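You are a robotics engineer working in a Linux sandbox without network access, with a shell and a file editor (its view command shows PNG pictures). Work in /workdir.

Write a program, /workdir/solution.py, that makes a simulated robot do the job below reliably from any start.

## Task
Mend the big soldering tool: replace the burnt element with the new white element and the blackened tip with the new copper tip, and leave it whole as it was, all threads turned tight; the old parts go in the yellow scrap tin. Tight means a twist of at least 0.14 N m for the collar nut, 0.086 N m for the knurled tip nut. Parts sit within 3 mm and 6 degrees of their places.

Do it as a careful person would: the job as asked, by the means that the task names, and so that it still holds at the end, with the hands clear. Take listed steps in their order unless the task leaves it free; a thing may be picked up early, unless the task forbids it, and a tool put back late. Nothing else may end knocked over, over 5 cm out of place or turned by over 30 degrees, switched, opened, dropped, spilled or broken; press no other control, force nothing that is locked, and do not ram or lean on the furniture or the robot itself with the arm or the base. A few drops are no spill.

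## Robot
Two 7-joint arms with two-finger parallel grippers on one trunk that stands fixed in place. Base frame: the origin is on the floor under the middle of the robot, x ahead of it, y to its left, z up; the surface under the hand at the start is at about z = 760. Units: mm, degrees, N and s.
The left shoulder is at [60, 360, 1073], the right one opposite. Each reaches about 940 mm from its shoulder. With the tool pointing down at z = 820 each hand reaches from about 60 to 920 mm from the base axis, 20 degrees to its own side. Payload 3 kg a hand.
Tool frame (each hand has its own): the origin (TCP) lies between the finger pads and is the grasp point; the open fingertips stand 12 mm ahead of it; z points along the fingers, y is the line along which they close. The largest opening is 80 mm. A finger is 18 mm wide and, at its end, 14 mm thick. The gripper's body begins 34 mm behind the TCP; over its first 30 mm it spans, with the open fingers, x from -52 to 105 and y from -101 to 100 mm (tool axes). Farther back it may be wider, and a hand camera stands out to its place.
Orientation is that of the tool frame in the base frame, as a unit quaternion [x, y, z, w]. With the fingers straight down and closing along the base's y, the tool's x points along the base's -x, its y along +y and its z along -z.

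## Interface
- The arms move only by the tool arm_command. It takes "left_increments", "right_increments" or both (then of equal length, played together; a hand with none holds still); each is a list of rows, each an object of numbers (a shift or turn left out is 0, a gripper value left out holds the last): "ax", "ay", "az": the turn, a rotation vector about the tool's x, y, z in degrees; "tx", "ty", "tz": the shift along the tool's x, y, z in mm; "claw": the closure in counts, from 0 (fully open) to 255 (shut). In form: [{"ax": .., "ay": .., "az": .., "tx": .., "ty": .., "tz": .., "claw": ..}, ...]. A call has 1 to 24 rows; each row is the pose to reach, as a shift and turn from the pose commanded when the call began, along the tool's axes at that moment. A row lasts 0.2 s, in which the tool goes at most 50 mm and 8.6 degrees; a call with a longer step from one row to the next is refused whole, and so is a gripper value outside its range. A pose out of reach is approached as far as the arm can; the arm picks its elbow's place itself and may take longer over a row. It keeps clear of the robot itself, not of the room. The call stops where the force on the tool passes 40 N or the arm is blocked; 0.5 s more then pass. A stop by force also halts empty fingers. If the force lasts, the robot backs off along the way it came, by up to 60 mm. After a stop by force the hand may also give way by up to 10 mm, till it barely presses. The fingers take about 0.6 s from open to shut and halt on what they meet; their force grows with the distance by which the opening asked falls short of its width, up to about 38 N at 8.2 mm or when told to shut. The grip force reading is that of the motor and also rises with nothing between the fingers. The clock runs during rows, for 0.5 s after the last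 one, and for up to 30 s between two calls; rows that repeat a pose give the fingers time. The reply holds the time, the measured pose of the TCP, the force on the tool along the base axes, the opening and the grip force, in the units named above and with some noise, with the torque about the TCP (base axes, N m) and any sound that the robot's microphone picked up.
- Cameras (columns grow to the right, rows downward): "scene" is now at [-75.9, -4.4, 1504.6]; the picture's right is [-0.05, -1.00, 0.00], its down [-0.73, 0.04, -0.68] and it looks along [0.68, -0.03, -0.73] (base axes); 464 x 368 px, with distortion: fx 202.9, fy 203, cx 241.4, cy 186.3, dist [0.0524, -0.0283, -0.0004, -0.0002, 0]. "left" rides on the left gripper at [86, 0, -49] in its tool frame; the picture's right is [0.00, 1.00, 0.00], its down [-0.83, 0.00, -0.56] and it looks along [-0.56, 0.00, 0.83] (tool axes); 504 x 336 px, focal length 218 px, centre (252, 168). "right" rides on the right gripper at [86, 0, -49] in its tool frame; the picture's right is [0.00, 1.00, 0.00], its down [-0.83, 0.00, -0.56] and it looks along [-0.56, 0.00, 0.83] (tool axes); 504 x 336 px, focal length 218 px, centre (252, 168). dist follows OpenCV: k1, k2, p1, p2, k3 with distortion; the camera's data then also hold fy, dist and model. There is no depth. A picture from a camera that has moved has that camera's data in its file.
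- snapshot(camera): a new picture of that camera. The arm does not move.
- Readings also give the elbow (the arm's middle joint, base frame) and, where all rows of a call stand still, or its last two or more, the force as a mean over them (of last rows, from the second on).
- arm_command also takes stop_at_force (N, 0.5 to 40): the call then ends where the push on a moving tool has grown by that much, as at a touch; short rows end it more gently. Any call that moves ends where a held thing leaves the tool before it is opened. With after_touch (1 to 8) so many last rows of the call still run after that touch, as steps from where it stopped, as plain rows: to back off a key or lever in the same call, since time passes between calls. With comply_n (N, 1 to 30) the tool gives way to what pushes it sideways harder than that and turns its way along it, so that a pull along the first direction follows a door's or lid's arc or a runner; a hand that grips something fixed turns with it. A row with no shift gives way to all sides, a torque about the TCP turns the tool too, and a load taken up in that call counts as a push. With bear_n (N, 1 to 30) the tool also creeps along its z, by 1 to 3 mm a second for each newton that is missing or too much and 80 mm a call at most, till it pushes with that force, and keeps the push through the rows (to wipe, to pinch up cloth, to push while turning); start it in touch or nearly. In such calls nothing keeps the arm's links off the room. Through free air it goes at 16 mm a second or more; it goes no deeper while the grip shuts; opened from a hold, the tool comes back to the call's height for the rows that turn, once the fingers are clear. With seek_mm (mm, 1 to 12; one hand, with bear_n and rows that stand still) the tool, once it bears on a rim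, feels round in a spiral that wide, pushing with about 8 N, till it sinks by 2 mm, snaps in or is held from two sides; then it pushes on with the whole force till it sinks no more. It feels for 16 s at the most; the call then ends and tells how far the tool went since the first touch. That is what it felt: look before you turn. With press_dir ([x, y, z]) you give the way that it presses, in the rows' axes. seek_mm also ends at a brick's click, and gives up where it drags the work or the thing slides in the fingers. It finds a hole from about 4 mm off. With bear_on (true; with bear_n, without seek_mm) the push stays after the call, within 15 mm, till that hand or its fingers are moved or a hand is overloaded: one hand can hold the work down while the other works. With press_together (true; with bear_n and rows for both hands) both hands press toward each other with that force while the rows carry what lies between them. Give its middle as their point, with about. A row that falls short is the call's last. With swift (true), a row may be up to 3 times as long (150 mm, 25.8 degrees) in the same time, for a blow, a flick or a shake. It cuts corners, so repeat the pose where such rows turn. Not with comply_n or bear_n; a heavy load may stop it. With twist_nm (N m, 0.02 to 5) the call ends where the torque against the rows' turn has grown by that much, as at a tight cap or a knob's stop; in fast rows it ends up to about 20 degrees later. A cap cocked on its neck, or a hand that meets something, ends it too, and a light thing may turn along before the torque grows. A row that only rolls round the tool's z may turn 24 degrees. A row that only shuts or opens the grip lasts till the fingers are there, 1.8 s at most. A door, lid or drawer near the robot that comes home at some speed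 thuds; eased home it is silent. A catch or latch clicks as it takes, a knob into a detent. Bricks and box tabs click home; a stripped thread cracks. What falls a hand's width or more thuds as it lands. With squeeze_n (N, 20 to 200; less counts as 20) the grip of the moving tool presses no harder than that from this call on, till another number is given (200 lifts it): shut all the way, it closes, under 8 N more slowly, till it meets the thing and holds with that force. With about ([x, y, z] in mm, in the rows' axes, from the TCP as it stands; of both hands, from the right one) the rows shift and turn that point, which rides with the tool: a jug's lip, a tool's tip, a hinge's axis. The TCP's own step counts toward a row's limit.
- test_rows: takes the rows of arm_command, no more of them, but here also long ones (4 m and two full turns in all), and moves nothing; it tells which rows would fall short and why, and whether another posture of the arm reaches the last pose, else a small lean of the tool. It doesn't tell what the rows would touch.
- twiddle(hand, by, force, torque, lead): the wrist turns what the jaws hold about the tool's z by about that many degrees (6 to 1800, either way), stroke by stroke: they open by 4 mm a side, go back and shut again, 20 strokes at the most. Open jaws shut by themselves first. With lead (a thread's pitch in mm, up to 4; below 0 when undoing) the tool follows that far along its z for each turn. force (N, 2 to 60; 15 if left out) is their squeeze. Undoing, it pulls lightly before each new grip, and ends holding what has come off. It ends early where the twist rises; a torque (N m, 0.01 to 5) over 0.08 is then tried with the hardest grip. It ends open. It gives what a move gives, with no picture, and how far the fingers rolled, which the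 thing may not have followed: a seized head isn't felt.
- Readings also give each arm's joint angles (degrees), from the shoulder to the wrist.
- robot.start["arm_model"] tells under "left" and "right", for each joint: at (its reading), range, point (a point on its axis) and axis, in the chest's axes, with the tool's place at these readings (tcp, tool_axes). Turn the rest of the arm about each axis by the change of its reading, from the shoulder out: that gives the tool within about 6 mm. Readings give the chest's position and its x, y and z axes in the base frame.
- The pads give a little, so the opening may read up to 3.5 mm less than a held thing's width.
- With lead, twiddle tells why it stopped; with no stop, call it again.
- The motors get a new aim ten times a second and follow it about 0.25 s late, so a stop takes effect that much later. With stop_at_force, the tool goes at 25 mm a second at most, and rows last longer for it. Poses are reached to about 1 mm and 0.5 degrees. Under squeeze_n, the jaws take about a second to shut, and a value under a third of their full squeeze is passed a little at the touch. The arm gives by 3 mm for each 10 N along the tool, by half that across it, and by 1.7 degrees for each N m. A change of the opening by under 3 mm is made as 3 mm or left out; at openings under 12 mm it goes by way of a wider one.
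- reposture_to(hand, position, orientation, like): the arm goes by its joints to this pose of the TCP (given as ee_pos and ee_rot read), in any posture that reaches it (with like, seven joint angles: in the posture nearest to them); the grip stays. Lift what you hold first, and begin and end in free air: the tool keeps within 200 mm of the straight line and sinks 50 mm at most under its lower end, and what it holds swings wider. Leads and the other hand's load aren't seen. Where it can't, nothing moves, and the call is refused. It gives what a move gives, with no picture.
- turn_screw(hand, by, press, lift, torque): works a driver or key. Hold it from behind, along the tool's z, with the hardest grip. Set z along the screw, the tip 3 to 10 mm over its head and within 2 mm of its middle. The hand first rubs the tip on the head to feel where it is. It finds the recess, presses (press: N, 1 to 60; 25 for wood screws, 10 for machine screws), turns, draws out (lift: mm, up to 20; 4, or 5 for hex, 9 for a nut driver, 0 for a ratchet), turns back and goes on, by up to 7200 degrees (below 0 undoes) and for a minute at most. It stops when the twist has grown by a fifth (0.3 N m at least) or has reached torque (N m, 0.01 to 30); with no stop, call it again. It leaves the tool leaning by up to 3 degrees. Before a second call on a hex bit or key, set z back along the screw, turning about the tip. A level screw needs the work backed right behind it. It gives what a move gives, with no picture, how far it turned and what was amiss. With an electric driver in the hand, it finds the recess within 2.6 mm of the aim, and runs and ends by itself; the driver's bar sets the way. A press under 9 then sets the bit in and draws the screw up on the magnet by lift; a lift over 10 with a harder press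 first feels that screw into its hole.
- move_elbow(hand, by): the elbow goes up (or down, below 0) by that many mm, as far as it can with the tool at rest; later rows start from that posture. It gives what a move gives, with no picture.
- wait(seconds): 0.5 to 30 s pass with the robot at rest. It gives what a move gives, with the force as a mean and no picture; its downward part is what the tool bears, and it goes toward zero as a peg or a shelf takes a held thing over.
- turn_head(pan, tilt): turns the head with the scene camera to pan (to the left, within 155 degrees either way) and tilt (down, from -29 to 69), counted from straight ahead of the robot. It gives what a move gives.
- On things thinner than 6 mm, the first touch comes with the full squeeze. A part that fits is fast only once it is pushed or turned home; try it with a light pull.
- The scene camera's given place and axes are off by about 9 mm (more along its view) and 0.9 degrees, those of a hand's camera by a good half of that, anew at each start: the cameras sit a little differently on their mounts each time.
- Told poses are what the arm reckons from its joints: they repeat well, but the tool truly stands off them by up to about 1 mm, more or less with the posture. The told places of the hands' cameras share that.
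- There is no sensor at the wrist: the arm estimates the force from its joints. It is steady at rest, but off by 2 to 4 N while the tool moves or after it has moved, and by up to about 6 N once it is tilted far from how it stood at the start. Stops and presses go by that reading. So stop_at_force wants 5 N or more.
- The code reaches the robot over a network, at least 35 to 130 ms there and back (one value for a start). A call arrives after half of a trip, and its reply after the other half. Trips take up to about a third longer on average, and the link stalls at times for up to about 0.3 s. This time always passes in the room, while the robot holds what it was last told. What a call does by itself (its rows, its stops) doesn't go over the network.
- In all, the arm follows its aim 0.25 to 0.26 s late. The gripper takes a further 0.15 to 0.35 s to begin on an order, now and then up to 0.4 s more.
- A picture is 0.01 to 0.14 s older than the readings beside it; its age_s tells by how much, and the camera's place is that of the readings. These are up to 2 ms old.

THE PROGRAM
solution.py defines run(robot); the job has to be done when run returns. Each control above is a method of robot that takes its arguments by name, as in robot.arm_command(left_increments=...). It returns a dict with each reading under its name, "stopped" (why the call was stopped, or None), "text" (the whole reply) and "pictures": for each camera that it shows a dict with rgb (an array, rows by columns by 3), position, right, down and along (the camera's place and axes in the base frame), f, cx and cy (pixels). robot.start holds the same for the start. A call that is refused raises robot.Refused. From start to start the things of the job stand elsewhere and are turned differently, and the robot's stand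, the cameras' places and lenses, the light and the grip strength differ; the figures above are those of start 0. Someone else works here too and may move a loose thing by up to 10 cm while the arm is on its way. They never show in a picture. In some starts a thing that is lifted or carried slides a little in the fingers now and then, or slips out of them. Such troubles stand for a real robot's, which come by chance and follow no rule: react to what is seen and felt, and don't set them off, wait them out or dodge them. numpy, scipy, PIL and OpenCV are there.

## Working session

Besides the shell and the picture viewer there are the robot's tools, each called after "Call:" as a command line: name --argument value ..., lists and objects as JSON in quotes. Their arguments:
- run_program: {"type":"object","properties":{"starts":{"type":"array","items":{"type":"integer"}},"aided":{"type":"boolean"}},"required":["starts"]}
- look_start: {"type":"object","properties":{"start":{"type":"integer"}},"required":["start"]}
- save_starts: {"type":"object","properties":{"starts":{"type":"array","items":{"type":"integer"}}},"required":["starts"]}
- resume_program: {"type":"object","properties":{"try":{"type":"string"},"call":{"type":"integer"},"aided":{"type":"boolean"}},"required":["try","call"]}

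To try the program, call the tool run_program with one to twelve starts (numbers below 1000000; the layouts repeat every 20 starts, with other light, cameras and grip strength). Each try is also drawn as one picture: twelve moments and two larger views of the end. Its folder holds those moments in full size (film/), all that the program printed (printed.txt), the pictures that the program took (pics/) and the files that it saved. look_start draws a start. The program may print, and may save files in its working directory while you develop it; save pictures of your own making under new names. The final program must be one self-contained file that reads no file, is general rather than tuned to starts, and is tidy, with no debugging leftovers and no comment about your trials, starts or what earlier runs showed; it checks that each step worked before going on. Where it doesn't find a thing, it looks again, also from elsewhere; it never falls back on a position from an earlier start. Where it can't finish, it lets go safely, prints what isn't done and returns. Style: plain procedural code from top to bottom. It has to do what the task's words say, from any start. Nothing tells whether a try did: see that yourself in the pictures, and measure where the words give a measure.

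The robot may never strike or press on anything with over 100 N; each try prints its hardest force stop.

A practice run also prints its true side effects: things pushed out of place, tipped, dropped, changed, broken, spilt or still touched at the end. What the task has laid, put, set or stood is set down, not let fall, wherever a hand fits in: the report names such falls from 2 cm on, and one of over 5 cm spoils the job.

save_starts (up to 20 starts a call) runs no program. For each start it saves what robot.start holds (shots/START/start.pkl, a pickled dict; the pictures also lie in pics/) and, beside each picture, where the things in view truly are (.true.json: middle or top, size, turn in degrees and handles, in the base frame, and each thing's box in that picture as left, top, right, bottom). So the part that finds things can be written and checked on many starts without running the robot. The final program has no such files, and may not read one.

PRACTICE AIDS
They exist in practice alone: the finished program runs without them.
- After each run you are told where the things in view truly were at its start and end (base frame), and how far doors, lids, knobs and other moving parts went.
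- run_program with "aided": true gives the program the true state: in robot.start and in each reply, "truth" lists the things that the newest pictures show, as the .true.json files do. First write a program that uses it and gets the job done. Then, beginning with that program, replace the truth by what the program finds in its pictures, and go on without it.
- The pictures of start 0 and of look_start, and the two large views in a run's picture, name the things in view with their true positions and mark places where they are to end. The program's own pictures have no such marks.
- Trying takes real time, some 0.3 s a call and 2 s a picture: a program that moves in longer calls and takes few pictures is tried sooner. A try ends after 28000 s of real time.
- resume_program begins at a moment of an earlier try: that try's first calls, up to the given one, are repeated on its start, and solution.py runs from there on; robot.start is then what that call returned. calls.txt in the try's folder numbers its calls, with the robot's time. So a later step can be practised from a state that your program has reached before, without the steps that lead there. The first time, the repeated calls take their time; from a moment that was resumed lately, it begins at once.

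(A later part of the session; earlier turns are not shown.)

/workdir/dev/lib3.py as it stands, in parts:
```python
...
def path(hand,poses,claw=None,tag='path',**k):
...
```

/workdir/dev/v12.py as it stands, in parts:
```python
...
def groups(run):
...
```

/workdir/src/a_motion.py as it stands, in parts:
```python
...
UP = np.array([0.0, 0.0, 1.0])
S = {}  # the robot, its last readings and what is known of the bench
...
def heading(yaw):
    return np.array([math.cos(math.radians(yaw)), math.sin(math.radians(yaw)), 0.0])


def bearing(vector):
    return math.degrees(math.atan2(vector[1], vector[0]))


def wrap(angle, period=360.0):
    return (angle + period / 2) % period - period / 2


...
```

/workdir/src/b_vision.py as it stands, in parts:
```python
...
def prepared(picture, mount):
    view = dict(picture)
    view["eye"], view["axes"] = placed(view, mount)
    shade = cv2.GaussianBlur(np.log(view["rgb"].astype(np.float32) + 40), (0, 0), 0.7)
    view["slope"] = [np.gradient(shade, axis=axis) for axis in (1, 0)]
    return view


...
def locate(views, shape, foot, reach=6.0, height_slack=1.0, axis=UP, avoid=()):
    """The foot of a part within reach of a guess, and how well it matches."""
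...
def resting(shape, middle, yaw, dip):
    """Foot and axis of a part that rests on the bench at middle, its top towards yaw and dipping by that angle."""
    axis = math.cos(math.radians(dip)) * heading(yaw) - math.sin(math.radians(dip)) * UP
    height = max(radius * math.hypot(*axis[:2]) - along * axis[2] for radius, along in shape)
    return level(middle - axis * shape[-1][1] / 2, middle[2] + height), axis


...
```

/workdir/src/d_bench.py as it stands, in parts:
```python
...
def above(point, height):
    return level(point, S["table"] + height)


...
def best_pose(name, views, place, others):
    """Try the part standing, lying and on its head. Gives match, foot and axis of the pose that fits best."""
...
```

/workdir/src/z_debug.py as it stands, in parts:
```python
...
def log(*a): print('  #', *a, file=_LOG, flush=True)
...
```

```bash
cd /workdir/dev; cat v13.py; echo ----; cat v12.py; echo ----; cat v14.py; echo ----; cat v15.py; echo ---; cat lib.py; ls /tmp/groups.pk; nproc; free -g
```

```text
from v8 import *
G=pickle.load(open('/tmp/groups.pk','rb'))
rows=[]
for i in map(int,sys.argv[1:]):
    run,k,x,c,g=G[i]; o=[]
    for p in g:
        v=prepared(p,p['S']['mount']); d=np.linalg.norm(v['eye']-x['centre']); im=crop(v,x['centre'],half=int((4200 if k in('tip nut','sleeve','spacer') else 9500)/d),k=1)
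        o.append(cv2.resize(im,(200,200),interpolation=cv2.INTER_CUBIC) if im is not None else np.zeros((200,200,3),np.uint8))
    rows.append(np.hstack(o))
if len(rows)%2: rows.append(rows[0]*0)
cv2.imwrite('/tmp/m.png',np.vstack([np.hstack(rows[i:i+2]) for i in range(0,len(rows),2)])[...,::-1])
----
from v8 import *
NM={'tip nut':'knurled tip nut','sleeve':'tip sleeve','old tip':'blackened tip','barrel':'steel barrel','spacer':'ceramic spacer','old element':'burnt element','new element':'white element','new tip':'copper tip'}
def groups(run):
    "inspect view groups with the true part near their centre"
    g=[]
    for p in pk(run):
        if 'inspect' in p['who'] or 'look_all_round' in p['who']:
            g.append(p)
            if len(g)==4:
                c=np.mean([q['S']['pos'] for q in g],0)
                for k,n in NM.items():
                    x=g[-1]['truth'].get(n)
                    if x and k in g[-1]['S']['fallen'] and np.linalg.norm((c-x['centre'])[:2])<70 and c[2]<1000 and 740<x['centre'][2]<800: yield k,x,c,g
                g=[]
if __name__=='__main__':
    out=[]
    for run in sys.argv[1:]:
        for k,x,c,g in groups(run):
            out.append((run,k,x,c,[{a:b for a,b in p.items() if a not in('truth','png')} for p in g])); print(len(out)-1,run,k,x['centre'],x['yaw'],x['tilt'],c)
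    pickle.dump(out,open('/tmp/groups.pk','wb'))
----
from v8 import *
log=lambda *a:0
src=open('/workdir/src/d_bench.py').read(); exec(src[:src.index('def above')])
G=pickle.load(open('/tmp/groups.pk','rb'))
def explained(view, shape, foot, axis, middle, radius):
    """How much of the picture round middle is explained by flat colours for ground, side, end face and bore."""
    k=3
    frame = np.linalg.svd(axis[None])[2][1:]
    angle = np.linspace(0, 2*np.pi, 32, endpoint=False)
    circle = np.c_[np.cos(angle), np.sin(angle)] @ frame
    half = int(radius*view["f"]/np.linalg.norm(view["eye"]-middle))+1
    centre = project(view, middle)
    patch = cv2.getRectSubPix(np.log(view["rgb"].astype(np.float32)+40).mean(2), (2*half,2*half), tuple(map(float,centre)))
    patch = np.dstack([cv2.getRectSubPix(np.log(view["rgb"][...,c].astype(np.float32)+40), (2*half,2*half), tuple(map(float,centre))) for c in range(3)])
    patch = cv2.resize(patch,None,fx=k,fy=k)
    rings = [np.round((project(view, foot+h*axis+r*circle)-centre+half)*k-.5).astype(np.int32) for r,h in shape]
    labels = np.zeros(patch.shape[:2],np.uint8)
    for a,b in zip(rings,rings[1:]): cv2.fillConvexPoly(labels, cv2.convexHull(np.vstack([a,b])),1)
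    rise=(view["eye"]-foot)@axis
    if rise<0 or rise>shape[-1][1]:
        e=(1,0) if rise<0 else (-2,-1)
        cv2.fillConvexPoly(labels,rings[e[0]],2); cv2.fillConvexPoly(labels,rings[e[1]],3)
    res=sum(((patch[labels==l]-patch[labels==l].mean(0))**2).sum() for l in np.unique(labels))
    return 1-res/((patch-patch.mean((0,1)))**2).sum()
def hyps(name,views,place):
    sh=SHAPES[PARTS[name]['shape']]; length=sh[-1][1]; dip=LYING[PARTS[name]['shape']][0]
    ly=LYING_COLLAR if name in('barrel','head') else sh
    step, reach = (6, 35) if length > 30 else (15, 16)
    def fit(shape,yaw,dip,mid,reach):
        foot,axis=resting(shape,mid,yaw,dip); foot,m=locate(views,shape,foot,reach,axis=axis); return m,foot,axis,shape,yaw
    out=[fit(sh,0,-90,place,reach),fit(sh,0,90,place,reach)]
    b=max((fit(ly,y,dip,place,reach) for y in range(0,360,step)),key=lambda e:e[0])
    mid=level(b[1]+b[2]*ly[-1][1]/2,place[2])
    for flip in (0,180):
        out.append(max((fit(ly,b[4]+flip+d*step/4,dip,mid,4) for d in range(-3,4)),key=lambda e:e[0]))
    return out,mid
if __name__=='__main__':
  for i in (map(int,sys.argv[1:]) if sys.argv[1:] else range(len(G))):
    run,k,x,c,g=G[i]; V=[prepared(p,p['S']['mount']) for p in g]; place=level(x['centre'],g[0]['S']['table'])+[3,-2,0]
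    H,mid=hyps(k,V,place); sh=SHAPES[PARTS[k]['shape']]; rad=math.hypot(max(r for r,h in sh),sh[-1][1]/2)+2
    b=max(H,key=lambda e:e[0]); mid=b[1]+b[2]*b[3][-1][1]/2
    print(i,k,'h%d'%(c[2]-760),'true %d/%d'%(wrap(x['yaw']-90),x['tilt']),*['| %s %.2f %.2f'%(n,h[0],np.mean([explained(v,h[3],h[1],h[2],mid,rad) for v in V])) for n,h in zip(('up','down','%d'%wrap(H[2][4]),'%d'%wrap(H[3][4])),H)],flush=True)
----
from v14 import *
def bore_match(views, shape, foot, axis, w=0.9):
    across = np.linalg.svd(axis[None])[2][1:]
    ring = np.array([heading(turn)[:2] for turn in range(0, 360, 10)]) @ across
    matches = []
    for view in views:
        shade = np.log(view["rgb"].astype(np.float32).mean(2) + 40)
        for (radius, height), way in ((shape[0], -axis), (shape[-1], axis)):
            sight = view["eye"] - foot - height * axis
            if sight @ way > 0.25 * np.linalg.norm(sight):
                inner, outer = (sample(shade, project(view, foot + height * axis + (radius + d) * ring[None])) for d in (-w, w))
                matches.append(np.tanh(4*(outer - inner)).mean())
    return np.mean(matches) if matches else 0
C='/tmp/hyps.pk'; HH=pickle.load(open(C,'rb')) if os.path.exists(C) else {}
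for i in (0,2,6,11,12,15,17,20,21,22,23,24,25,26,27):
    run,k,x,c,g=G[i]; V=[prepared(p,p['S']['mount']) for p in g]; place=level(x['centre'],g[0]['S']['table'])+[3,-2,0]
    if i not in HH: HH[i]=hyps(k,V,place)[0]
    H=HH[i]
    print(i,k,'h%d'%(c[2]-760),'true %d/%d'%(wrap(x['yaw']-90),x['tilt']),*['| %s %.2f %.2f %.2f'%(n,h[0],bore_match(V,h[3],h[1],h[2]),bore_match(V,h[3],h[1],h[2],1.5)) for n,h in zip(('up','down','%d'%wrap(H[2][4]),'%d'%wrap(H[3][4])),H)],flush=True)
pickle.dump(HH,open(C,'wb'))
---
import sys,re,os,time
sys.path.insert(0,'/workdir/dev')
from vload import views as calviews,STARTS,mont,runpic,pickle,glob,json
for _f in sorted(glob.glob('/workdir/src/[a-c]_*.py')): exec(open(_f).read())
np.set_printoptions(precision=2,suppress=True,linewidth=200)
def runviews(run):
    "hand pictures of an aided run with the truth at that time"
    T={};out=[];pend=None
    for l in open(f'/workdir/runs/{run}/log.txt'):
        if l.startswith('      T '):
            for m in re.finditer(r'(\S+):(-?\d+),(-?\d+),(-?\d+)-(-?\d+)/(-?\d+)/(-?\d+)',l): T[m[1]]=tuple(map(int,m.groups()[1:]))
            if pend is not None: pend['truth']=dict(T)
            pend=None
        elif ' snap right' in l: pend=dict(truth=dict(T),last=last); out.append(pend)
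        elif re.match(r'\d+ \S+ p ',l): last=l.strip(); pend=None
    ns=sorted(int(os.path.basename(f)[:3]) for f in glob.glob(f'/workdir/runs/{run}/pics/*_right.png'))[1:]
    return [dict(runpic(run,n),n=n,**o) for n,o in zip(ns,out)]
def draw(view,shape,foot,axis=UP,k=5,half=45,col=(255,0,0)):
    pts,_=outline(shape,foot,axis,view['eye']); q=project(view,pts); c=np.round((q.min(0)+q.max(0))/2).astype(int)
    im=cv2.copyMakeBorder(view['rgb'],200,200,200,200,0)[c[1]+200-half:c[1]+200+half,c[0]+200-half:c[0]+200+half]
    im=cv2.resize(im,None,fx=k,fy=k,interpolation=cv2.INTER_CUBIC)
    for p in q: cv2.circle(im,tuple(np.round((p-c+half+.5)*k-.5).astype(int).tolist()),1,col,-1)
    return im[::-1,::-1].copy()
/tmp/groups.pk
2
               total        used        free      shared  buff/cache   available
Mem:               3           0           3           0           0           3
Swap:              0           0           0
```

```bash
cd /workdir/dev; python3 v13.py 0 6 10 14
```

```text
(no output)
```

View /tmp/m.png

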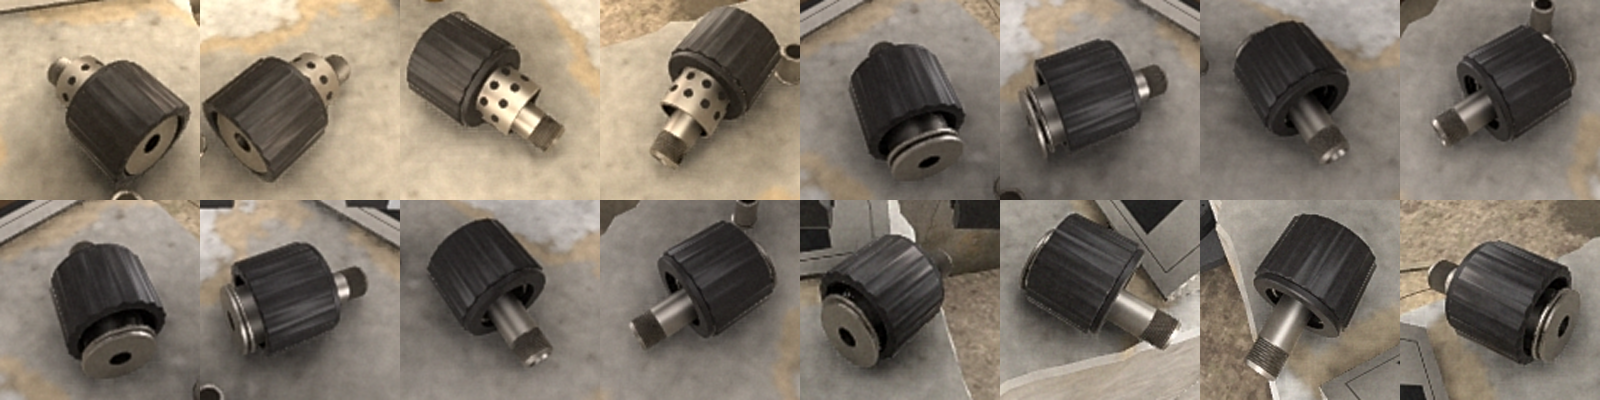

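```bash
cd /workdir/dev; python3 - <<'E'
from v8 import *
G=pickle.load(open('/tmp/groups.pk','rb'))
for i,(run,k,x,c,g) in enumerate(G):
    t=g[-1]['S']
    print(i,run,k,x['centre'],x['yaw'],x['tilt'],c)
E
cat v8.py | head -30
```

```text
0 050_start200 barrel [462.0, -292.0, 774.0] -99.0 99 [ 455.82 -292.93  853.52]
1 050_start200 barrel [478.0, -287.0, 774.0] -5.0 92 [ 480.77 -280.83  853.98]
2 050_start202 spacer [344.0, -192.0, 768.0] -147.0 0 [ 344.2  -191.97  855.55]
3 050_start202 new tip [391.0, -230.0, 789.0] -66.0 0 [ 390.52 -230.45  854.82]
4 050_start202 barrel [393.0, -233.0, 791.0] -164.0 0 [ 394.9  -233.4   856.12]
5 050_start202 spacer [341.0, -195.0, 774.0] -142.0 90 [ 335.48 -193.45  854.92]
6 050_start202 barrel [492.0, -219.0, 773.0] -110.0 93 [ 489.4  -225.88  855.4 ]
7 050_start202 new tip [433.0, -191.0, 765.0] -116.0 96 [ 442.88 -195.32  855.53]
8 050_start202 new tip [416.0, -267.0, 765.0] -180.0 96 [ 420.48 -277.35  854.58]
9 050_start202 barrel [483.0, -226.0, 774.0] -58.0 91 [ 483.83 -214.7   854.5 ]
10 050_start202 barrel [494.0, -220.0, 773.0] -111.0 93 [ 476.48 -229.3   853.95]
11 050_start202 barrel [386.0, -230.0, 773.0] -110.0 93 [ 405.23 -236.6   855.78]
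12 050_start202 spacer [337.0, -209.0, 784.0] -176.0 80 [ 322.2  -183.87  855.02]
13 050_start203 spacer [537.0, -188.0, 774.0] 35.0 90 [ 509.75 -208.75  855.95]
14 050_start203 barrel [536.0, -354.0, 773.0] 164.0 93 [ 519.67 -313.3   855.43]
15 050_start205 barrel [445.0, -174.0, 774.0] -34.0 92 [ 434.7  -180.52  855.25]
16 050_start205 barrel [424.0, -196.0, 773.0] -108.0 101 [ 407.93 -175.38  855.43]
17 050_start208 barrel [441.0, -226.0, 790.0] 146.0 152 [ 442.62 -229.75  933.45]
18 050_start213 spacer [387.0, -97.0, 768.0] 137.0 0 [386.38 -97.5  855.9 ]
19 050_start213 barrel [465.0, -220.0, 773.0] -91.0 92 [ 466.9  -221.35  855.98]
20 050_start213 spacer [442.0, -117.0, 774.0] 44.0 90 [ 438.45 -119.05  891.1 ]
from v1 import *
def mount_of(run):
    fs=sorted(int(os.path.basename(f).split('_')[0]) for f in glob.glob(f'/workdir/runs/{run}/pics/*_right.png'))[1:11]
    return calibrate([runpic(run,n) for n in fs])[0]
def crop(v,pt,half=40,k=4):
    c=np.round(project(v,np.array(pt,float))).astype(int)
    if not(0<c[0]<504 and 0<c[1]<336): return None
    im=cv2.copyMakeBorder(v['rgb'],200,200,200,200,0)[c[1]+200-half:c[1]+200+half,c[0]+200-half:c[0]+200+half]
    return cv2.resize(im,None,fx=k,fy=k,interpolation=cv2.INTER_CUBIC)[::-1,::-1].copy()
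if __name__=='__main__':
    ims=[]
    for run,nm in (('042_start121','knurled tip nut'),('036_start60','ceramic spacer'),('040_start87','ceramic spacer')):
        o=[]
        for p in pk(run):
            x=p['truth'].get(nm)
            if x and 60<x['tilt']<200 and x['n']==p['n']:
                v=prepared(p,p['S']['mount']); d=np.linalg.norm(v['eye']-x['centre']); im=crop(v,x['centre'],half=int(4200/d),k=1)
                if im is not None: o.append((d,p['n'],cv2.resize(im,(240,240),interpolation=cv2.INTER_CUBIC),x))
        o.sort(key=lambda e:e[0]); print(run,[(round(e[0]),e[1]) for e in o[:12]], o[0][3] if o else '')
        ims+=[e[2] for e in o[:12:2]]
    ims+=[ims[0]*0]*(-len(ims)%6)
    cv2.imwrite('/tmp/m.png',np.vstack([np.hstack(ims[i:i+6]) for i in range(0,len(ims),6)])[...,::-1])
```

```bash
cd /workdir/runs; python3 - <<'E'
import glob,re,collections
n=collections.Counter(); sl=[]; dr=[]
for f in sorted(glob.glob('*/log.txt')):
    run=f.split('/')[0]
    if int(run[:3])<34: continue
    L=open(f).read().split('\n')
    forced=False
    for i,l in enumerate(L):
        m=re.match(r'  # HELD (.*) grip',l)
        if m: n[m[1]]+=1
        m=re.match(r'  # HELD (.*?) (look|down) .*true-est \[(.*?)\] tilt (\S+)',l)
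        if m:
            v=[float(x) for x in m[3].split()]
            if abs(v[2])>2.5 and m[2]=='look': sl.append((run,m[1],'true',v))
        m=re.match(r'  # HOLD (.*) (-?[\d.]+) (-?[\d.]+)',l)
        if m and abs(float(m[2]))>2.5 and float(m[3])>0.15: sl.append((run,m[1],m[2],m[3]))
        if 'FORCED' in l: forced=True
        if 'DROPPED' in l:
            if not forced: dr.append((run,l[:100]))
            forced=False
print(n)
for s in sl: print(s)
for d in dr: print(d)
E
```

```text
Counter({'barrel': 157, 'tip nut': 147, 'spacer': 141, 'sleeve': 137, 'head': 123, 'old tip': 74, 'new element': 72, 'old element': 69, 'new tip': 59})
('034_start45', 'sleeve', '7.2', '0.17')
('034_start45', 'sleeve', 'true', [-0.1, -0.2, 7.1])
('040_start82', 'new tip', '-2.7', '0.27')
('040_start85', 'new element', '-3.1', '0.21')
('040_start89', 'new element', '-3.0', '0.19')
('040_start89', 'new tip', 'true', [0.4, 0.7, -2.6])
('040_start95', 'new element', '-3.0', '0.24')
('041_start100', 'new element', '-4.6', '0.17')
('041_start101', 'spacer', '5.4', '0.25')
('041_start102', 'spacer', '8.1', '0.27')
('041_start111', 'spacer', '10.7', '0.16')
('041_start113', 'spacer', '3.5', '0.16')
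('042_start120', 'spacer', '4.9', '0.20')
('042_start120', 'tip nut', '6.5', '0.39')
('042_start122', 'spacer', '2.9', '0.35')
('042_start123', 'tip nut', 'true', [0.3, 0.4, 2.6])
('042_start128', 'tip nut', 'true', [-0.5, -1.0, 2.8])
('042_start128', 'barrel', '2.8', '0.35')
('042_start128', 'head', '3.0', '0.30')
('042_start128', 'head', 'true', [0.6, -0.6, 2.8])
('042_start128', 'head', 'true', [-0.9, -1.1, 2.8])
('043_start128', 'tip nut', '3.3', '0.40')
('043_start128', 'sleeve', '3.4', '0.43')
('043_start128', 'barrel', '4.1', '0.36')
('043_start128', 'barrel', 'true', [-0.3, -0.7, 3.8])
('043_start128', 'spacer', '3.0', '0.43')
('043_start128', 'spacer', 'true', [-2.9, -1.0, 2.7])
('043_start128', 'new element', 'true', [-0.1, -0.8, 3.2])
('043_start128', 'barrel', 'true', [-1.6, -0.7, 2.7])
('043_start128', 'new tip', 'true', [-1.8, -0.4, 2.8])
('043_start128', 'sleeve', 'true', [-1.5, -0.8, 3.9])
('043_start128', 'tip nut', '3.3', '0.42')
('043_start128', 'head', '3.9', '0.34')
('043_start128', 'head', 'true', [-0.2, -2.0, 3.7])
('043_start142', 'new element', '-3.1', '0.23')
('044_start155', 'spacer', '3.1', '0.28')
('044_start155', 'spacer', '-4.5', '0.20')
('044_start163', 'new element', '-3.0', '0.23')
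('044_start171', 'new tip', '-2.9', '0.25')
('045_start180', 'new element', '-3.6', '0.18')
('045_start182', 'new tip', '9.3', '0.24')
('045_start185', 'spacer', '7.8', '0.34')
('045_start188', 'spacer', '-3.3', '0.33')
('045_start191', 'spacer', '-4.0', '0.36')
('045_start191', 'spacer', '4.2', '0.22')
('045_start193', 'spacer', '-4.2', '0.19')
('045_start193', 'spacer', '-2.9', '0.23')
('050_start203', 'spacer', '-2.7', '0.28')
('050_start205', 'new element', '-3.3', '0.17')
('040_start87', '  # DROPPED spacer [ 454.2 -131.8 1035.2] true [ -40.2 -100.2 -278.2] yaw 88 tilt 140')
('042_start125', '  # DROPPED tip nut [397.8 -85.7 816.6] true [ -4.8  -2.3 -56.6] yaw 42 tilt 37')
('042_start133', '  # DROPPED spacer [564.3 -70.7 919. ] true [  0.7   0.7 -59. ] yaw -119 tilt 0')
('045_start193', '  # DROPPED new element [656.2 -21.6 852.4] true [  0.8   0.6 -92.4] yaw 25 tilt 1')
('048_start201', '  # DROPPED tip nut [ 324.5 -162.2 1036.1] true [   0.5 -160.8 -319.1] yaw 69 tilt 109')
('048_start204', '  # DROPPED tip nut [ 431.7 -191.4 1035.6] true [ -85.7 -414.6 -646.6] yaw -15 tilt 38')
('049_start202', '  # DROPPED spacer [449.7 -49.9 914.3] true [  0.3  -0.1 -53.3] yaw -75 tilt 0')
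('050_start203', '  # DROPPED barrel [ 545.8 -295.1  926.6] true [  -9.8  -57.9 -173.6] yaw 164 tilt 92')
('050_start205', '  # DROPPED tip nut [ 361.4 -121.9  933.9] true [  76.6 -143.1 -154.9] yaw -8 tilt 174')
('050_start208', '  # DROPPED barrel [ 495.5 -320.5 1034. ] true [ -52.5   91.5 -279. ] yaw 144 tilt 157')
```

```bash
cd /workdir/runs; grep -n "leant\|pressed\|press" 050_start205/log.txt | head -5; n=$(grep -n "leant" 050_start205/log.txt | head -1 | cut -d: -f1); sed -n "$((n-14)),$((n+4))p" 050_start205/log.txt | cut -c1-230; echo; tail -25 050_start202/log.txt | cut -c1-200
```

```text
548:350 over_tool<press_element<run p 530.8,-36.4,961.2 y-10 t0 e 0,0,-0.6 er -0.2,0.2,0.3 F -1.5,0.2,-1 M 0.02,-0.01,0.2 w 24.2 g 0.1 J 18,12,18,120,-5,48,48
549:351 over_tool<press_element<run p 530.8,-36.4,961.1 y-10 t0 e 0,0,-0.7 er -0.2,0.2,0.3 F -1.4,0.2,-1.1 M 0.01,-0.01,0.21 w 24.2 g 0.0 J 18,12,18,120,-5,48,48
550:352 jaws<press_element<run p 530.8,-36.4,961.2 y-10 t0 e 0,0,-0.6 er -0.2,0.2,0.3 F -1.4,0.2,-1.1 M 0,-0.02,0.21 w 0.0 g 29.0 J 18,12,18,120,-5,48,48
551:353 settle<press_element<run p 530.9,-36.3,939.2 y-10 t0 e 0.1,0.1,0.4 er -0.2,0.2,0.3 F -1.1,0.3,0.2 M -0.11,0.01,0.15 w 0.0 g 29.2 J 18,14,17,121,-6,45,48
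552:354 settle<press_element<run p 530.6,-36.3,938.1 y-10 t0 e -0.2,0.1,-0.7 er -0.1,-0.2,-0.2 F -0.7,0.6,0 M -0.02,0.08,0.28 w 0.0 g 29.2 J 18,14,17,122,-6,45,49
543 pinch<stand_up<find_again p 456.6,-155.7,775 y58 t-30 e 0.6,0.3,0 er -0.1,0,0.3 F -0.4,0.6,0.9 M 0.02,0,0.28 w 28.5 g 0.0 J 21,29,10,126,-23,55,-10 stop_at_force=5
     | stopped in row 11 (right hand): the force on the tool changed by as much as was asked; the commanded pose now 
544 jaws<pinch<stand_up p 456.7,-155.8,775 y58 t-30 e 0.7,0.2,0 er -0.1,0,0.3 F -0.1,0.4,1 M 0,0,0.28 w 23.2 g 41.5 J 21,29,10,126,-23,55,-10
      T barrel:445,-174,754-794/-34/92 shield:447,-171,760-797/-33/92 collar:438,-184,755-804/-34/90
  # PINCH barrel 15.2 23.2 58.5 -30.0
545 jaws<pinch<stand_up p 456.7,-155.8,775 y58 t-30 e 0.7,0.2,0 er -0.1,0,0.3 F -0.4,0.6,0.9 M 0.01,0.01,0.28 w 29.1 g 0.1 J 21,29,10,126,-23,55,-10
      T barrel:445,-174,754-793/-34/92
546 pinch<stand_up<find_again p 456.5,-156.1,809.6 y58 t-30 e 0.5,-0.1,-0.4 er 0,-0,0.4 F -0.5,0.1,-0.9 M -0.16,0.05,0.17 w 29.1 g 0.1 J 21,24,11,127,-21,58,-12
547 settle<pinch<stand_up p 462.9,-145.7,810.6 y58 t-30 e 0.7,0.1,-0.2 er 0.1,-0.1,0.4 F -1.1,0.4,-1 M -0.23,-0.06,0.24 w 29.1 g 0.0 J 21,26,11,125,-21,59,-11
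548 settle<pinch<stand_up p 461.8,-145.9,811.5 y58 t-30 e -0.4,-0.1,0.7 er -0,-0.1,-0.1 F -0.6,0.5,-0.5 M 0,-0.04,0.39 w 29.1 g 0.0 J 21,25,11,125,-20,59,-11
549 settle<pinch<stand_up p 461.9,-145.9,810.4 y58 t-30 e -0.3,-0.1,-0.4 er -0,-0.1,-0.1 F -0.3,0.4,-0.4 M -0.08,0.06,0.36 w 29.1 g 0.2 J 21,26,11,125,-20,59,-11
550 settle<pinch<stand_up p 462.8,-146,810.8 y58 t-30 e 0.6,-0.2,0 er 0.1,0.4,-0.1 F -0.5,0.4,-0.5 M -0.1,0.05,0.35 w 29.1 g 0.2 J 21,26,11,124,-20,60,-12
551 pinch<stand_up<find_again p 462.4,-145.5,786.1 y58 t-30 e 0.2,0.3,-0.2 er 0.1,0.4,-0.1 F -0.3,-0.5,0.1 M 0,0.12,0.18 w 29.1 g 0.0 J 21,29,11,124,-21,57,-10 stop_at_force=5
552 pinch<stand_up<find_again p 459.5,-154,787 y58 t-30 e 0,0,0 er 0,0,0 F -1.3,-0.3,-1.1 M -0.14,-0.02,0.3 w 29.1 g 0.1 J 21,28,10,126,-22,56,-10 stop_at_force=5
     | the right wrist leant on something, up to 45 N
     | hardest press of base, trunk or arm so far: 45 N
     | stopped in row 9 (right hand): the arm was blocked (hand on something outside); the commanded pose is now the 
      T white:530,-35,850-916/-19/0
  # PINCH barrel 27.2 80 58.43886992541661 -29.616342788172986

1326 rise<stand_up<_lay p 435.3,-229.2,890.7 y30 t32 e 0.3,0.1,0.6 er 0.1,-0.3,-0.1 F -1.5,-0.2,0.4 M -0.01,-0.11,-0.04 w 12.5 g 34.1 J -48,-17,80,157,120,15,-111
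      T sleeve:436,-229,875-894/-65/1
1327 rise<stand_up<_lay p 433.9,-228.9,1034.3 y30 t0 e -1.1,0.4,-0.8 er 0.3,-0.2,-0.1 F -1,0.3,1.8 M -0.08,-0.19,-0.14 w 12.5 g 33.6 J -40,-43,55,147,38,66,-41
      T sleeve:432,-230,1018-1040/-64/32
1328 <genexpr><lean_in<stand_up p 452.5,-209.2,1035.4 y104 t0 e 0,0,0 er 0,0,0 F 0.8,-0.7,0.1 M -0.04,-0.14,-0.01 w 0.0 g 26.9 J -29,-29,48,144,25,59,-103
     | heard: thud
     | stopped in row 10 (right hand): the held thing left the tool; the commanded pose is now the measured one
      T sleeve:579,-301,777-800/71/60
  # GIVEUP 
1329 park<let_go<run p 390,-230.4,1035 y35 t0 e 0.1,-0.2,-0.1 er 0.1,0,-0.1 F 3.4,2,0.9 M -0.17,0.21,0.01 w 0.0 g 26.3 J -33,-51,51,153,40,70,-46
     | heard: thud, thud
      T sleeve:1062,-565,-4-15/-21/93
1330 let_go<run p 390.1,-230,1009.9 y35 t0 e 0.2,0.2,-0.2 er 0.1,0,0.2 F 1.7,1,0.1 M -0.11,0.08,0.1 w 0.0 g 26.3 J -33,-48,53,155,41,66,-47 stop_at_force=6
1331 let_go<run p 390.3,-229.9,985 y35 t0 e 0.4,0.3,-0.1 er 0.1,0,0.2 F -0.6,0.4,2.3 M -0.04,-0.21,0.08 w 0.0 g 26.3 J -34,-46,57,157,44,61,-47 stop_at_force=6
1332 let_go<run p 389.7,-230.6,959.8 y35 t0 e -0.2,-0.4,-0.4 er 0.1,0,0.2 F 0.7,0.4,0.4 M -0.05,-0.08,0.03 w 0.0 g 26.6 J -35,-44,61,158,46,57,-48 stop_at_force=6
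1333 let_go<run p 389.9,-230.5,934.8 y35 t0 e 0,-0.3,-0.4 er 0.1,0,0.2 F 0,2.7,0.9 M -0.34,-0.05,-0.01 w 0.0 g 25.8 J -37,-40,65,160,48,52,-48 stop_at_force=6
1334 let_go<run p 389.9,-230.5,909.5 y35 t0 e 0,-0.3,-0.7 er 0.1,0,0.2 F -0.7,0.7,1.6 M -0.2,-0.21,0.03 w 0.0 g 26.5 J -40,-36,70,160,50,46,-49 stop_at_force=6
1335 let_go<run p 389.3,-230.2,884.9 y35 t0 e -0.6,0,-0.3 er 0.1,0,0.2 F 0.1,1.2,0.6 M -0.2,-0.05,0.12 w 0.0 g 26.1 J -44,-31,76,161,51,40,-50 stop_at_force=6
1336 let_go<run p 389.9,-230.3,860 y35 t0 e 0,-0.1,-0.3 er 0.1,0,0.3 F 0.3,0.8,3.1 M -0.21,-0.15,0.08 w 0.0 g 26.5 J -52,-26,85,161,52,33,-50 stop_at_force=6
1337 let_go<run p 389.8,-230.7,835.4 y35 t0 e -0.1,-0.5,0.1 er 0.1,0,0.2 F 0.3,1,1 M -0.22,-0.04,0.08 w 0.0 g 26.4 J -64,-22,98,160,54,27,-52 stop_at_force=6
1338 let_go<run p 389.7,-231.1,810 y35 t0 e -0.2,-0.9,-0.3 er 0.1,0,0.2 F -1.8,1.1,1.4 M -0.31,-0.33,0.1 w 0.0 g 26.2 J -78,-23,113,158,61,24,-57 stop_at_force=6
1339 let_go<run p 389.8,-230.8,784.7 y35 t0 e -0.1,-0.6,-0.6 er 0.1,0,0.2 F -0.4,-0.2,1.3 M -0.02,-0.18,-0.02 w 0.0 g 26.7 J -87,-27,124,156,71,24,-64 stop_at_force=6
1340 let_go<run p 389.5,-231.1,773.5 y35 t0 e -0.4,-0.9,-0.6 er 0.1,0,0.3 F 0.3,-0.3,2.2 M -0.05,-0.05,0.04 w 0.0 g 26.7 J -90,-30,128,154,75,24,-67 stop_at_force=6
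1341 jaws<release<let_go p 389.5,-231.1,773.5 y35 t0 e -0.4,-0.9,-0.6 er 0.1,0,0.3 F 0.2,-0.3,2.3 M -0.04,-0.06,0.04 w 16.0 g 0.1 J -90,-30,128,154,75,24,-67
1342 rise<let_go<run p 389.3,-231.3,1034.6 y35 t0 e -0.6,-1.1,-0.5 er -0.2,-0.2,-0.1 F 1,0.1,0.4 M -0.1,0.05,-0.06 w 16.0 g 0.0 J -32,-50,50,153,38,69,-45
```

```bash
cd /workdir; cat dev/kin.py | head -60; python3 - <<'E'
import json,glob
f=sorted(glob.glob('/workdir/shots/0/pics/*scene*.true.json'))[0]
t=json.load(open(f)); t=t['things'] if isinstance(t,dict) else t
for x in t: print({k:v for k,v in x.items() if k not in('box','handles')})
E
```

```text
import numpy as np,pickle,math
from scipy.spatial.transform import Rotation as Rot
np.set_printoptions(precision=1,suppress=True,linewidth=200)
def rod(a,t):
    K=np.array([[0,-a[2],a[1]],[a[2],0,-a[0]],[-a[1],a[0],0]]);return np.eye(3)+math.sin(t)*K+(1-math.cos(t))*K@K
class Arm:
    def __init__(s,m,chest):
        s.at=np.array(m['at']);s.rng=np.array(m['range']);s.pt=np.array(m['point'])+chest;s.ax=np.array(m['axis']);s.ax/=np.linalg.norm(s.ax,axis=1)[:,None]
        s.tcp=np.array(m['tcp'])+chest;s.R=np.array(m['tool_axes']).T
    def fk(s,q):
        R=np.eye(3);t=np.zeros(3);P=[];A=[]
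        for i in range(7):
            P.append(R@s.pt[i]+t);A.append(R@s.ax[i])
            Q=rod(s.ax[i],math.radians(q[i]-s.at[i]));t=R@(s.pt[i]-Q@s.pt[i])+t;R=R@Q
        return R@s.tcp+t,R@s.R,np.array(P),np.array(A)
    def ik(s,p,R,q,w=0.0,n=60,ref=None):
        q=np.array(q,float);mid=s.rng.mean(1);half=(s.rng[:,1]-s.rng[:,0])/2
        for it in range(n):
            x,X,P,A=s.fk(q)
            e=np.r_[(p-x)/300,Rot.from_matrix(R@X.T).as_rotvec()]
            J=np.vstack([np.cross(A,x-P).T/300,A.T])
            Ji=J.T@np.linalg.inv(J@J.T+1e-3*np.eye(6))
            g=-w*((q-mid)/half)**5 if ref is None else -w*np.radians(q-ref)
            d=Ji@e+(np.eye(7)-Ji@J)@g*(it<n-8)
            d*=min(1,.4/max(1e-9,np.abs(d).max()))
            q=np.clip(q+np.degrees(d),s.rng[:,0],s.rng[:,1])
        return q,np.linalg.norm(e)
def down(yaw,tilt=0):
    return Rot.from_euler('z',yaw,degrees=True).as_matrix()@Rot.from_euler('y',-tilt,degrees=True).as_matrix()@np.diag([-1.,1,-1])
d=pickle.load(open('/workdir/shots/2/start.pkl','rb'))
ARM={h:Arm(d['arm_model'][h],np.array(d['chest position'])) for h in('left','right')}
{'name': 'steel barrel', 'centre': [566.0, -141.0, 907.0], 'size': [30.0, 28.0, 62.0], 'yaw': -135.0, 'tilt': 0, 'foot_top_z': [876.0, 938.0]}
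{'name': 'vented heat shield', 'centre': [566.0, -141.0, 894.0], 'size': [30.0, 30.0, 32.0], 'yaw': -135.0, 'tilt': 0, 'foot_top_z': [878.0, 910.0]}
{'name': 'copper tip', 'centre': [686.0, -64.0, 790.0], 'size': [14.0, 14.0, 58.0], 'yaw': 45.0, 'tilt': 0, 'foot_top_z': [761.0, 819.0]}
{'name': 'tip sleeve', 'centre': [566.0, -141.0, 949.0], 'size': [14.0, 14.0, 18.0], 'yaw': -135.0, 'tilt': 0, 'foot_top_z': [940.0, 958.0]}
{'name': 'white element', 'centre': [658.0, -92.0, 793.0], 'size': [14.0, 14.0, 66.0], 'yaw': 45.0, 'tilt': 0, 'foot_top_z': [760.0, 826.0]}
{'name': 'collar nut', 'centre': [566.0, -141.0, 867.0], 'size': [40.0, 40.0, 32.0], 'yaw': -135.0, 'tilt': 0, 'foot_top_z': [851.0, 883.0]}
{'name': 'knurled tip nut', 'centre': [566.0, -141.0, 936.0], 'size': [21.0, 20.0, 17.0], 'yaw': -135.0, 'tilt': 0, 'foot_top_z': [928.0, 945.0]}
{'name': 'blackened tip', 'centre': [566.0, -141.0, 951.0], 'size': [14.0, 14.0, 58.0], 'yaw': -135.0, 'tilt': 0, 'foot_top_z': [922.0, 980.0]}
{'name': 'scrap', 'top': [534.0, -53.0, 764.0], 'size': [114.0, 69.0], 'yaw': 58.0}
{'name': 'dispenser cold tap lever', 'centre': [902.0, -89.0, 1021.0], 'moves': 'turns', 'axis': [-0.71, -0.71, 0.0], 'pivot': [919.0, -105.0, 1021.0], 'now': -0.0, 'shut_open': [0.0, 25.0]}
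{'name': 'dispenser hot tap lever', 'centre': [980.0, -11.0, 1021.0], 'moves': 'turns', 'axis': [-0.71, -0.71, 0.0], 'pivot': [996.0, -28.0, 1021.0], 'now': -0.0, 'shut_open': [0.0, 25.0]}
{'name': 'soldering tool leaflet', 'centre': [691.0, -305.0, 888.0], 'size': [400.0, 188.0, 257.0], 'yaw': -135.0, 'tilt': 0, 'foot_top_z': [760.0, 1017.0]}
```

```bash
cd /workdir/dev; cat > v16.py <<'E'
from v8 import *
import cProfile,pstats
log=lambda *a:0
dbg_true=lambda *a:''
exec(open('/workdir/src/d_bench.py').read())
G=pickle.load(open('/tmp/groups.pk','rb'))
def setup(i):
    run,k,x,c,g=G[i]; S.clear(); S.update(g[0]['S']); V=[prepared(p,p['S']['mount']) for p in g]
    return k,x,c,V
if __name__=='__main__':
    k,x,c,V=setup(6)
    cProfile.run("r=best_pose(k,V,above(c,0),[])",'/tmp/prof'); print(r,x)
    pstats.Stats('/tmp/prof').sort_stats('cumtime').print_stats(12)
E
python3 v16.py | cut -c1-170
```

```text
(0.24813799142837525, array([ 471.29, -211.4 ,  780.  ]), array([ 0.94, -0.33,  0.  ])) {'name': 'steel barrel', 'centre': [492.0, -219.0, 773.0], 'size': [30.0, 28.0, 62
Wed Dec 30 18:22:36 2026    /tmp/prof

         2564933 function calls (2564810 primitive calls) in 48.757 seconds

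   Ordered by: cumulative time
   List reduced from 161 to 12 due to restriction <12>

   ncalls  tottime  percall  cumtime  percall filename:lineno(function)
        1    0.000    0.000   48.757   48.757 {built-in method builtins.exec}
        1    0.000    0.000   48.757   48.757 <string>:1(<module>)
        1    0.000    0.000   48.757   48.757 <string>:254(best_pose)
       75    0.001    0.000   48.750    0.650 <string>:248(recognise)
       75    0.534    0.007   48.749    0.650 <string>:115(locate)
       74    0.000    0.000   47.719    0.645 <string>:259(fallen)
   156/36    0.001    0.000   46.479    1.291 {built-in method builtins.max}
       61    0.000    0.000   46.478    0.762 <string>:264(<genexpr>)
     6980   11.135    0.002   40.993    0.006 <string>:83(edge_match)
    20940   13.082    0.001   13.277    0.001 <string>:40(project)
    36310   11.310    0.000   11.310    0.000 {method 'reduce' of 'numpy.ufunc' objects}
```

```bash
cd /workdir/dev; cat > v17.py <<'E'
from v16 import *
COL=[(16,0),(20,0),(20,31),(12.3,32)]
ENDS={'a':[(6.8,52),(6.8,62),(5,62)],'b':[(6.8,46),(6.8,52),(6.8,62),(5,62)],'c':[(6.8,51),(6.8,62)]}
C='/tmp/col.pk'; H=pickle.load(open(C,'rb')) if os.path.exists(C) else {}
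for i in (0,1,6,9,10,11,14,15,16,19,17,4):
    k,x,c,V=setup(i); place=above(c,0)
    if i not in H:
        def f(mid,yaw,reach):
            foot,axis=resting(COL,above(mid,0),yaw,0); foot,m=locate(V,COL,foot,reach,axis=axis); return m,foot,axis
        b=max((f(place,y,35) for y in range(0,180,12)),key=lambda e:e[0])
        H[i]=max((f(b[1]+16*b[2],bearing(b[2])+d*3,4) for d in range(-3,4)),key=lambda e:e[0])
    m,foot,axis=H[i]; mid=foot+16*axis
    ta=math.sin(math.radians(x['tilt']))*heading(x['yaw']-90)+math.cos(math.radians(x['tilt']))*UP; top=x['centre']+31*ta
    print(i,'collar %.2f yaw %.0f true %.0f/%d'%(m,bearing(axis),wrap(x['yaw']-90),x['tilt']),'top along %.0f'%((top-mid)@axis),'z %.0f'%(top[2]-S['table']))
    for n,sh in ENDS.items():
        o=[]
        for w in (axis,-axis):
            e,mm=locate(V,sh,mid-20*w-5*UP,12,4,axis=w); o.append('%.2f %s'%(mm,np.round(e+62*w-top)))
        print('    ',n,*o,flush=True)
pickle.dump(H,open(C,'wb'))
E
time python3 v17.py
```

```text
0 collar 0.34 yaw 165 true 171/99 top along 11 z 10
     a 0.07 [-21.   2.   4.] 0.16 [44. -1.  8.]
     b 0.07 [-22.   2.   3.] 0.11 [60. -9.  5.]
     c 0.08 [-18.   3.   7.] 0.13 [57. -9.  3.]
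1 collar 0.37 yaw 84 true -95/92 top along -18 z 14
     a 0.21 [ 5. 62. -1.] 0.06 [ -1. -16.  -1.]
     b 0.17 [ 4. 60.  0.] 0.06 [ -2. -13.   0.]
     c 0.20 [ 5. 63. -1.] 0.06 [ -1. -14.   1.]
6 collar 0.31 yaw 159 true 160/93 top along 24 z 11
     a 0.10 [-5.  1.  4.] 0.23 [ 57. -23.   1.]
     b 0.09 [-5.  1.  4.] 0.18 [ 57. -23.   1.]
     c 0.10 [-6.  3.  0.] 0.19 [ 57. -23.   1.]
9 collar 0.33 yaw 27 true -148/91 top along -22 z 13
     a 0.22 [52. 32.  0.] 0.12 [-12.   1.   3.]
     b 0.17 [53. 31.  0.] 0.09 [-13.   5.   1.]
     c 0.18 [53. 32.  0.] 0.11 [-10.  -7.   1.]
10 collar 0.31 yaw 159 true 159/93 top along 22 z 11
     a 0.07 [-12.  -2.   7.] 0.23 [ 57. -23.   1.]
     b 0.06 [-13.  -3.   5.] 0.18 [ 57. -23.   1.]
     c 0.05 [-24.  -0.   4.] 0.21 [ 57. -23.   1.]
11 collar 0.34 yaw 159 true 160/93 top along 24 z 11
     a 0.09 [-6.  0.  4.] 0.19 [ 57. -22.   1.]
     b 0.12 [-4.  9.  6.] 0.18 [ 57. -21.   0.]
     c 0.09 [-7. 11.  5.] 0.15 [ 56. -21.   1.]
14 collar 0.33 yaw 81 true 74/93 top along 21 z 10
     a 0.06 [-5. 12.  5.] 0.22 [-13. -61.   2.]
     b 0.07 [-8.  7.  4.] 0.12 [-19. -49.   3.]
     c 0.05 [ 1. 11.  3.] 0.18 [-13. -59.   2.]
15 collar 0.37 yaw 54 true -124/92 top along -19 z 13
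     a 0.19 [35. 51. -1.] 0.08 [ -8. -12.   0.]
     b 0.17 [35. 51. -2.] 0.08 [ -6. -10.   3.]
     c 0.17 [35. 50. -0.] 0.07 [ -8. -12.  -1.]
16 collar 0.35 yaw 168 true 162/101 top along 6 z 7
     a 0.07 [-27. -12.   5.] 0.12 [ 50. -17.   6.]
     b 0.08 [-25. -13.   7.] 0.10 [53. -9.  7.]
     c 0.09 [-27. -12.   5.] 0.12 [52. -9.  6.]
19 collar 0.31 yaw 171 true 179/92 top along 20 z 11
     a 0.07 [-16.  19.   3.] 0.28 [61. -5.  1.]
     b 0.11 [-8. -2.  7.] 0.22 [61. -5.  1.]
     c 0.11 [-8. -2.  7.] 0.17 [59. -5.  1.]
17 collar 0.19 yaw 30 true 56/152 top along 10 z 4
     a 0.07 [26.  4.  6.] 0.14 [-33. -30.  10.]
     b 0.10 [26.  4.  7.] 0.12 [-38. -33.   9.]
     c 0.08 [19.  1.  9.] 0.13 [-34. -30.  10.]
4 collar 0.16 yaw 84 true 106/0 top along 47 z 62
     a 0.05 [-27.  -9. -47.] 0.05 [-53. -87. -48.]
     b 0.04 [-27.  -8. -47.] 0.08 [-40. -75. -47.]
     c 0.04 [-28.  -8. -47.] 0.06 [-54. -88. -48.]
real	1m33.096s
user	1m32.330s
sys	0m0.980s
```

```bash
cd /workdir/dev; cat > v17.py <<'E'
from v16 import *
ENDS={'a':[(6.8,52),(6.8,62),(5,62)],'d':[(6.8,53),(6.8,62),(4.5,62)],'e':[(6.8,52),(6.8,62),(3.5,62)]}
C='/tmp/col.pk'; H=pickle.load(open(C,'rb'))
for i in (0,1,6,9,10,11,14,15,16,19,17,4):
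    k,x,c,V=setup(i); place=above(c,0)
    m,foot,axis=H[i]; mid=foot+16*axis
    ta=math.sin(math.radians(x['tilt']))*heading(x['yaw']+90)+math.cos(math.radians(x['tilt']))*UP; top=x['centre']+31*ta
    print(i,'collar %.2f yaw %.0f true %.0f/%d'%(m,bearing(axis),wrap(x['yaw']+90),x['tilt']),'top along %.0f'%((top-mid)@axis),'z %.0f'%(top[2]-S['table']))
    for n,sh in ENDS.items():
        o=[]
        for w in (axis,-axis):
          for dip in (2,10):
            a=math.cos(math.radians(dip))*w-math.sin(math.radians(dip))*UP
            e,mm=locate(V,sh,above(mid-15*w,14+dip/2),12,3,axis=a); o.append('%.2f %s'%(mm,np.round(e+62*a-top)))
        print('    ',n,*o,flush=True)
E
time python3 v17.py
```

```text
0 collar 0.34 yaw 165 true -9/99 top along -50 z 10
     a 0.07 [-82.  12.   4.] 0.07 [-81.  17.  -1.] 0.20 [-1. -2. -1.] 0.24 [-1. -2. -1.]
     d 0.07 [-82.  11.   3.] 0.08 [-80.  17.  -1.] 0.24 [-2. -1.  1.] 0.24 [-3. -1. -0.]
     e 0.07 [-82.  12.   4.] 0.07 [-81.  17.  -1.] 0.20 [-1. -2. -0.] 0.24 [-1. -2. -1.]
1 collar 0.37 yaw 84 true 85/92 top along 44 z 14
     a 0.22 [-1.  1. -1.] 0.21 [-1. -0. -1.] 0.06 [ -6. -77.  -0.] 0.07 [ -6. -77.  -2.]
     d 0.22 [-1. -1.  0.] 0.20 [-1. -1. -1.] 0.07 [ -6. -77.  -1.] 0.06 [-11. -79.  -8.]
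     e 0.20 [-1.  0. -1.] 0.21 [-1. -0. -1.] 0.06 [ -6. -77.  -1.] 0.07 [ -6. -77.  -2.]
6 collar 0.31 yaw 159 true -20/93 top along -38 z 11
     a 0.09 [-65.  25.   1.] 0.11 [-65.  19.  -4.] 0.23 [-2. -1.  1.] 0.24 [-2. -1. -0.]
     d 0.12 [-64.  25.  -0.] 0.11 [-64.  18.  -3.] 0.24 [-4. -1.  2.] 0.27 [-4. -1.  1.]
     e 0.09 [-65.  24.   1.] 0.11 [-65.  19.  -3.] 0.22 [-2. -1.  1.] 0.24 [-2. -1. -0.]
9 collar 0.33 yaw 27 true 32/91 top along 39 z 13
     a 0.22 [-0. -1. -0.] 0.17 [-1. -1. -1.] 0.11 [-65. -31.   2.] 0.08 [-67. -29.  -6.]
     d 0.20 [-0. -2. -0.] 0.09 [ 2.  1. -5.] 0.13 [-65. -28.   2.] 0.09 [-66. -29.  -5.]
     e 0.21 [-0. -2. -0.] 0.09 [ 3.  2. -6.] 0.12 [-66. -29.   2.] 0.08 [-67. -29.  -5.]
10 collar 0.31 yaw 159 true -21/93 top along -40 z 11
     a 0.07 [-71.  19.   6.] 0.06 [-82.  25.  -2.] 0.24 [-3. -1.  2.] 0.27 [-2. -1.  0.]
     d 0.07 [-71.  19.   3.] 0.05 [-82.  24.  -3.] 0.30 [-3. -1.  1.] 0.27 [-3. -0.  1.]
     e 0.05 [-72.  19.   3.] 0.05 [-82.  24.  -3.] 0.23 [-3. -1.  2.] 0.26 [-2. -1. -0.]
11 collar 0.34 yaw 159 true -20/93 top along -37 z 11
     a 0.08 [-65.  23.   2.] 0.10 [-68.  19.  -3.] 0.20 [-1. -1.  0.] 0.19 [-1. -0. -1.]
     d 0.09 [-68.  22.  -1.] 0.09 [-68.  22.  -2.] 0.19 [-1. -0. -0.] 0.17 [-2. -0. -1.]
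     e 0.08 [-65.  23.   2.] 0.10 [-68.  19.  -3.] 0.18 [-1. -1.  0.] 0.17 [-1. -0. -0.]
14 collar 0.33 yaw 81 true -106/93 top along -41 z 10
     a 0.06 [ 9. 76.  2.] 0.05 [11. 78. -3.] 0.22 [ 4. -1.  2.] 0.21 [ 4. -0.  1.]
     d 0.06 [ 9. 75.  2.] 0.05 [17. 77. -5.] 0.26 [4. 0. 2.] 0.23 [5. 1. 1.]
     e 0.06 [ 9. 76.  2.] 0.04 [18. 77. -2.] 0.24 [ 4. -1.  2.] 0.21 [ 4. -0.  1.]
15 collar 0.37 yaw 54 true 56/92 top along 43 z 13
     a 0.18 [ 0. -0. -2.] 0.13 [ 1. -3. -5.] 0.09 [-44. -63.  -1.] 0.09 [-43. -64.  -4.]
     d 0.21 [-0. -1. -0.] 0.13 [-5. -1. -6.] 0.09 [-43. -63.  -0.] 0.09 [-43. -64.  -4.]
     e 0.18 [ 0. -1. -1.] 0.13 [ 1. -3. -5.] 0.09 [-43. -63.  -0.] 0.09 [-43. -64.  -4.]
16 collar 0.35 yaw 168 true -18/101 top along -55 z 7
     a 0.04 [-90.  32.   4.] 0.08 [-86.  24.  -1.] 0.14 [-8.  0.  7.] 0.23 [ 2.  4. -1.]
     d 0.04 [-98.  36.   5.] 0.09 [-84.  23.  -1.] 0.25 [2. 4. 0.] 0.24 [ 1.  4. -0.]
     e 0.04 [-90.  32.   4.] 0.08 [-86.  24.  -1.] 0.15 [-8.  0.  7.] 0.23 [ 2.  4. -1.]
19 collar 0.31 yaw 171 true -1/92 top along -41 z 11
     a 0.07 [-78.  20.   3.] 0.08 [-75.   3.  -1.] 0.28 [-1. -4.  1.] 0.20 [-1. -4. -0.]
     d 0.06 [-84.  20.   3.] 0.08 [-74.   3.  -0.] 0.24 [-3. -3.  1.] 0.14 [ 5. -5. -0.]
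     e 0.06 [-85.  19.   4.] 0.08 [-75.   3.  -1.] 0.25 [-1. -4.  1.] 0.20 [-2. -3.  0.]
17 collar 0.19 yaw 30 true -124/152 top along -16 z 4
     a 0.05 [46. 28.  9.] 0.06 [41. 28.  7.] 0.13 [-17.  -6.   9.] 0.12 [-18.  -5.   0.]
     d 0.05 [48. 28.  7.] 0.05 [47. 28.  5.] 0.15 [-16.  -5.   7.] 0.13 [-17.  -5.   1.]
     e 0.05 [46. 28.  9.] 0.06 [41. 28.  6.] 0.12 [-17.  -6.   9.] 0.12 [-18.  -5.   0.]
4 collar 0.16 yaw 84 true -74/0 top along 47 z 62
     a 0.04 [-33.  13. -47.] 0.04 [-50.  17. -52.] 0.05 [-53. -87. -48.] 0.05 [-57. -89. -54.]
     d 0.05 [-33.  12. -46.] 0.04 [-38.  18. -56.] 0.06 [-54. -92. -49.] 0.05 [-57. -91. -54.]
     e 0.05 [-33.  13. -47.] 0.03 [-30.   4. -55.] 0.05 [-53. -87. -48.] 0.05 [-57. -89. -54.]
real	0m7.156s
user	0m7.150s
sys	0m0.172s
```

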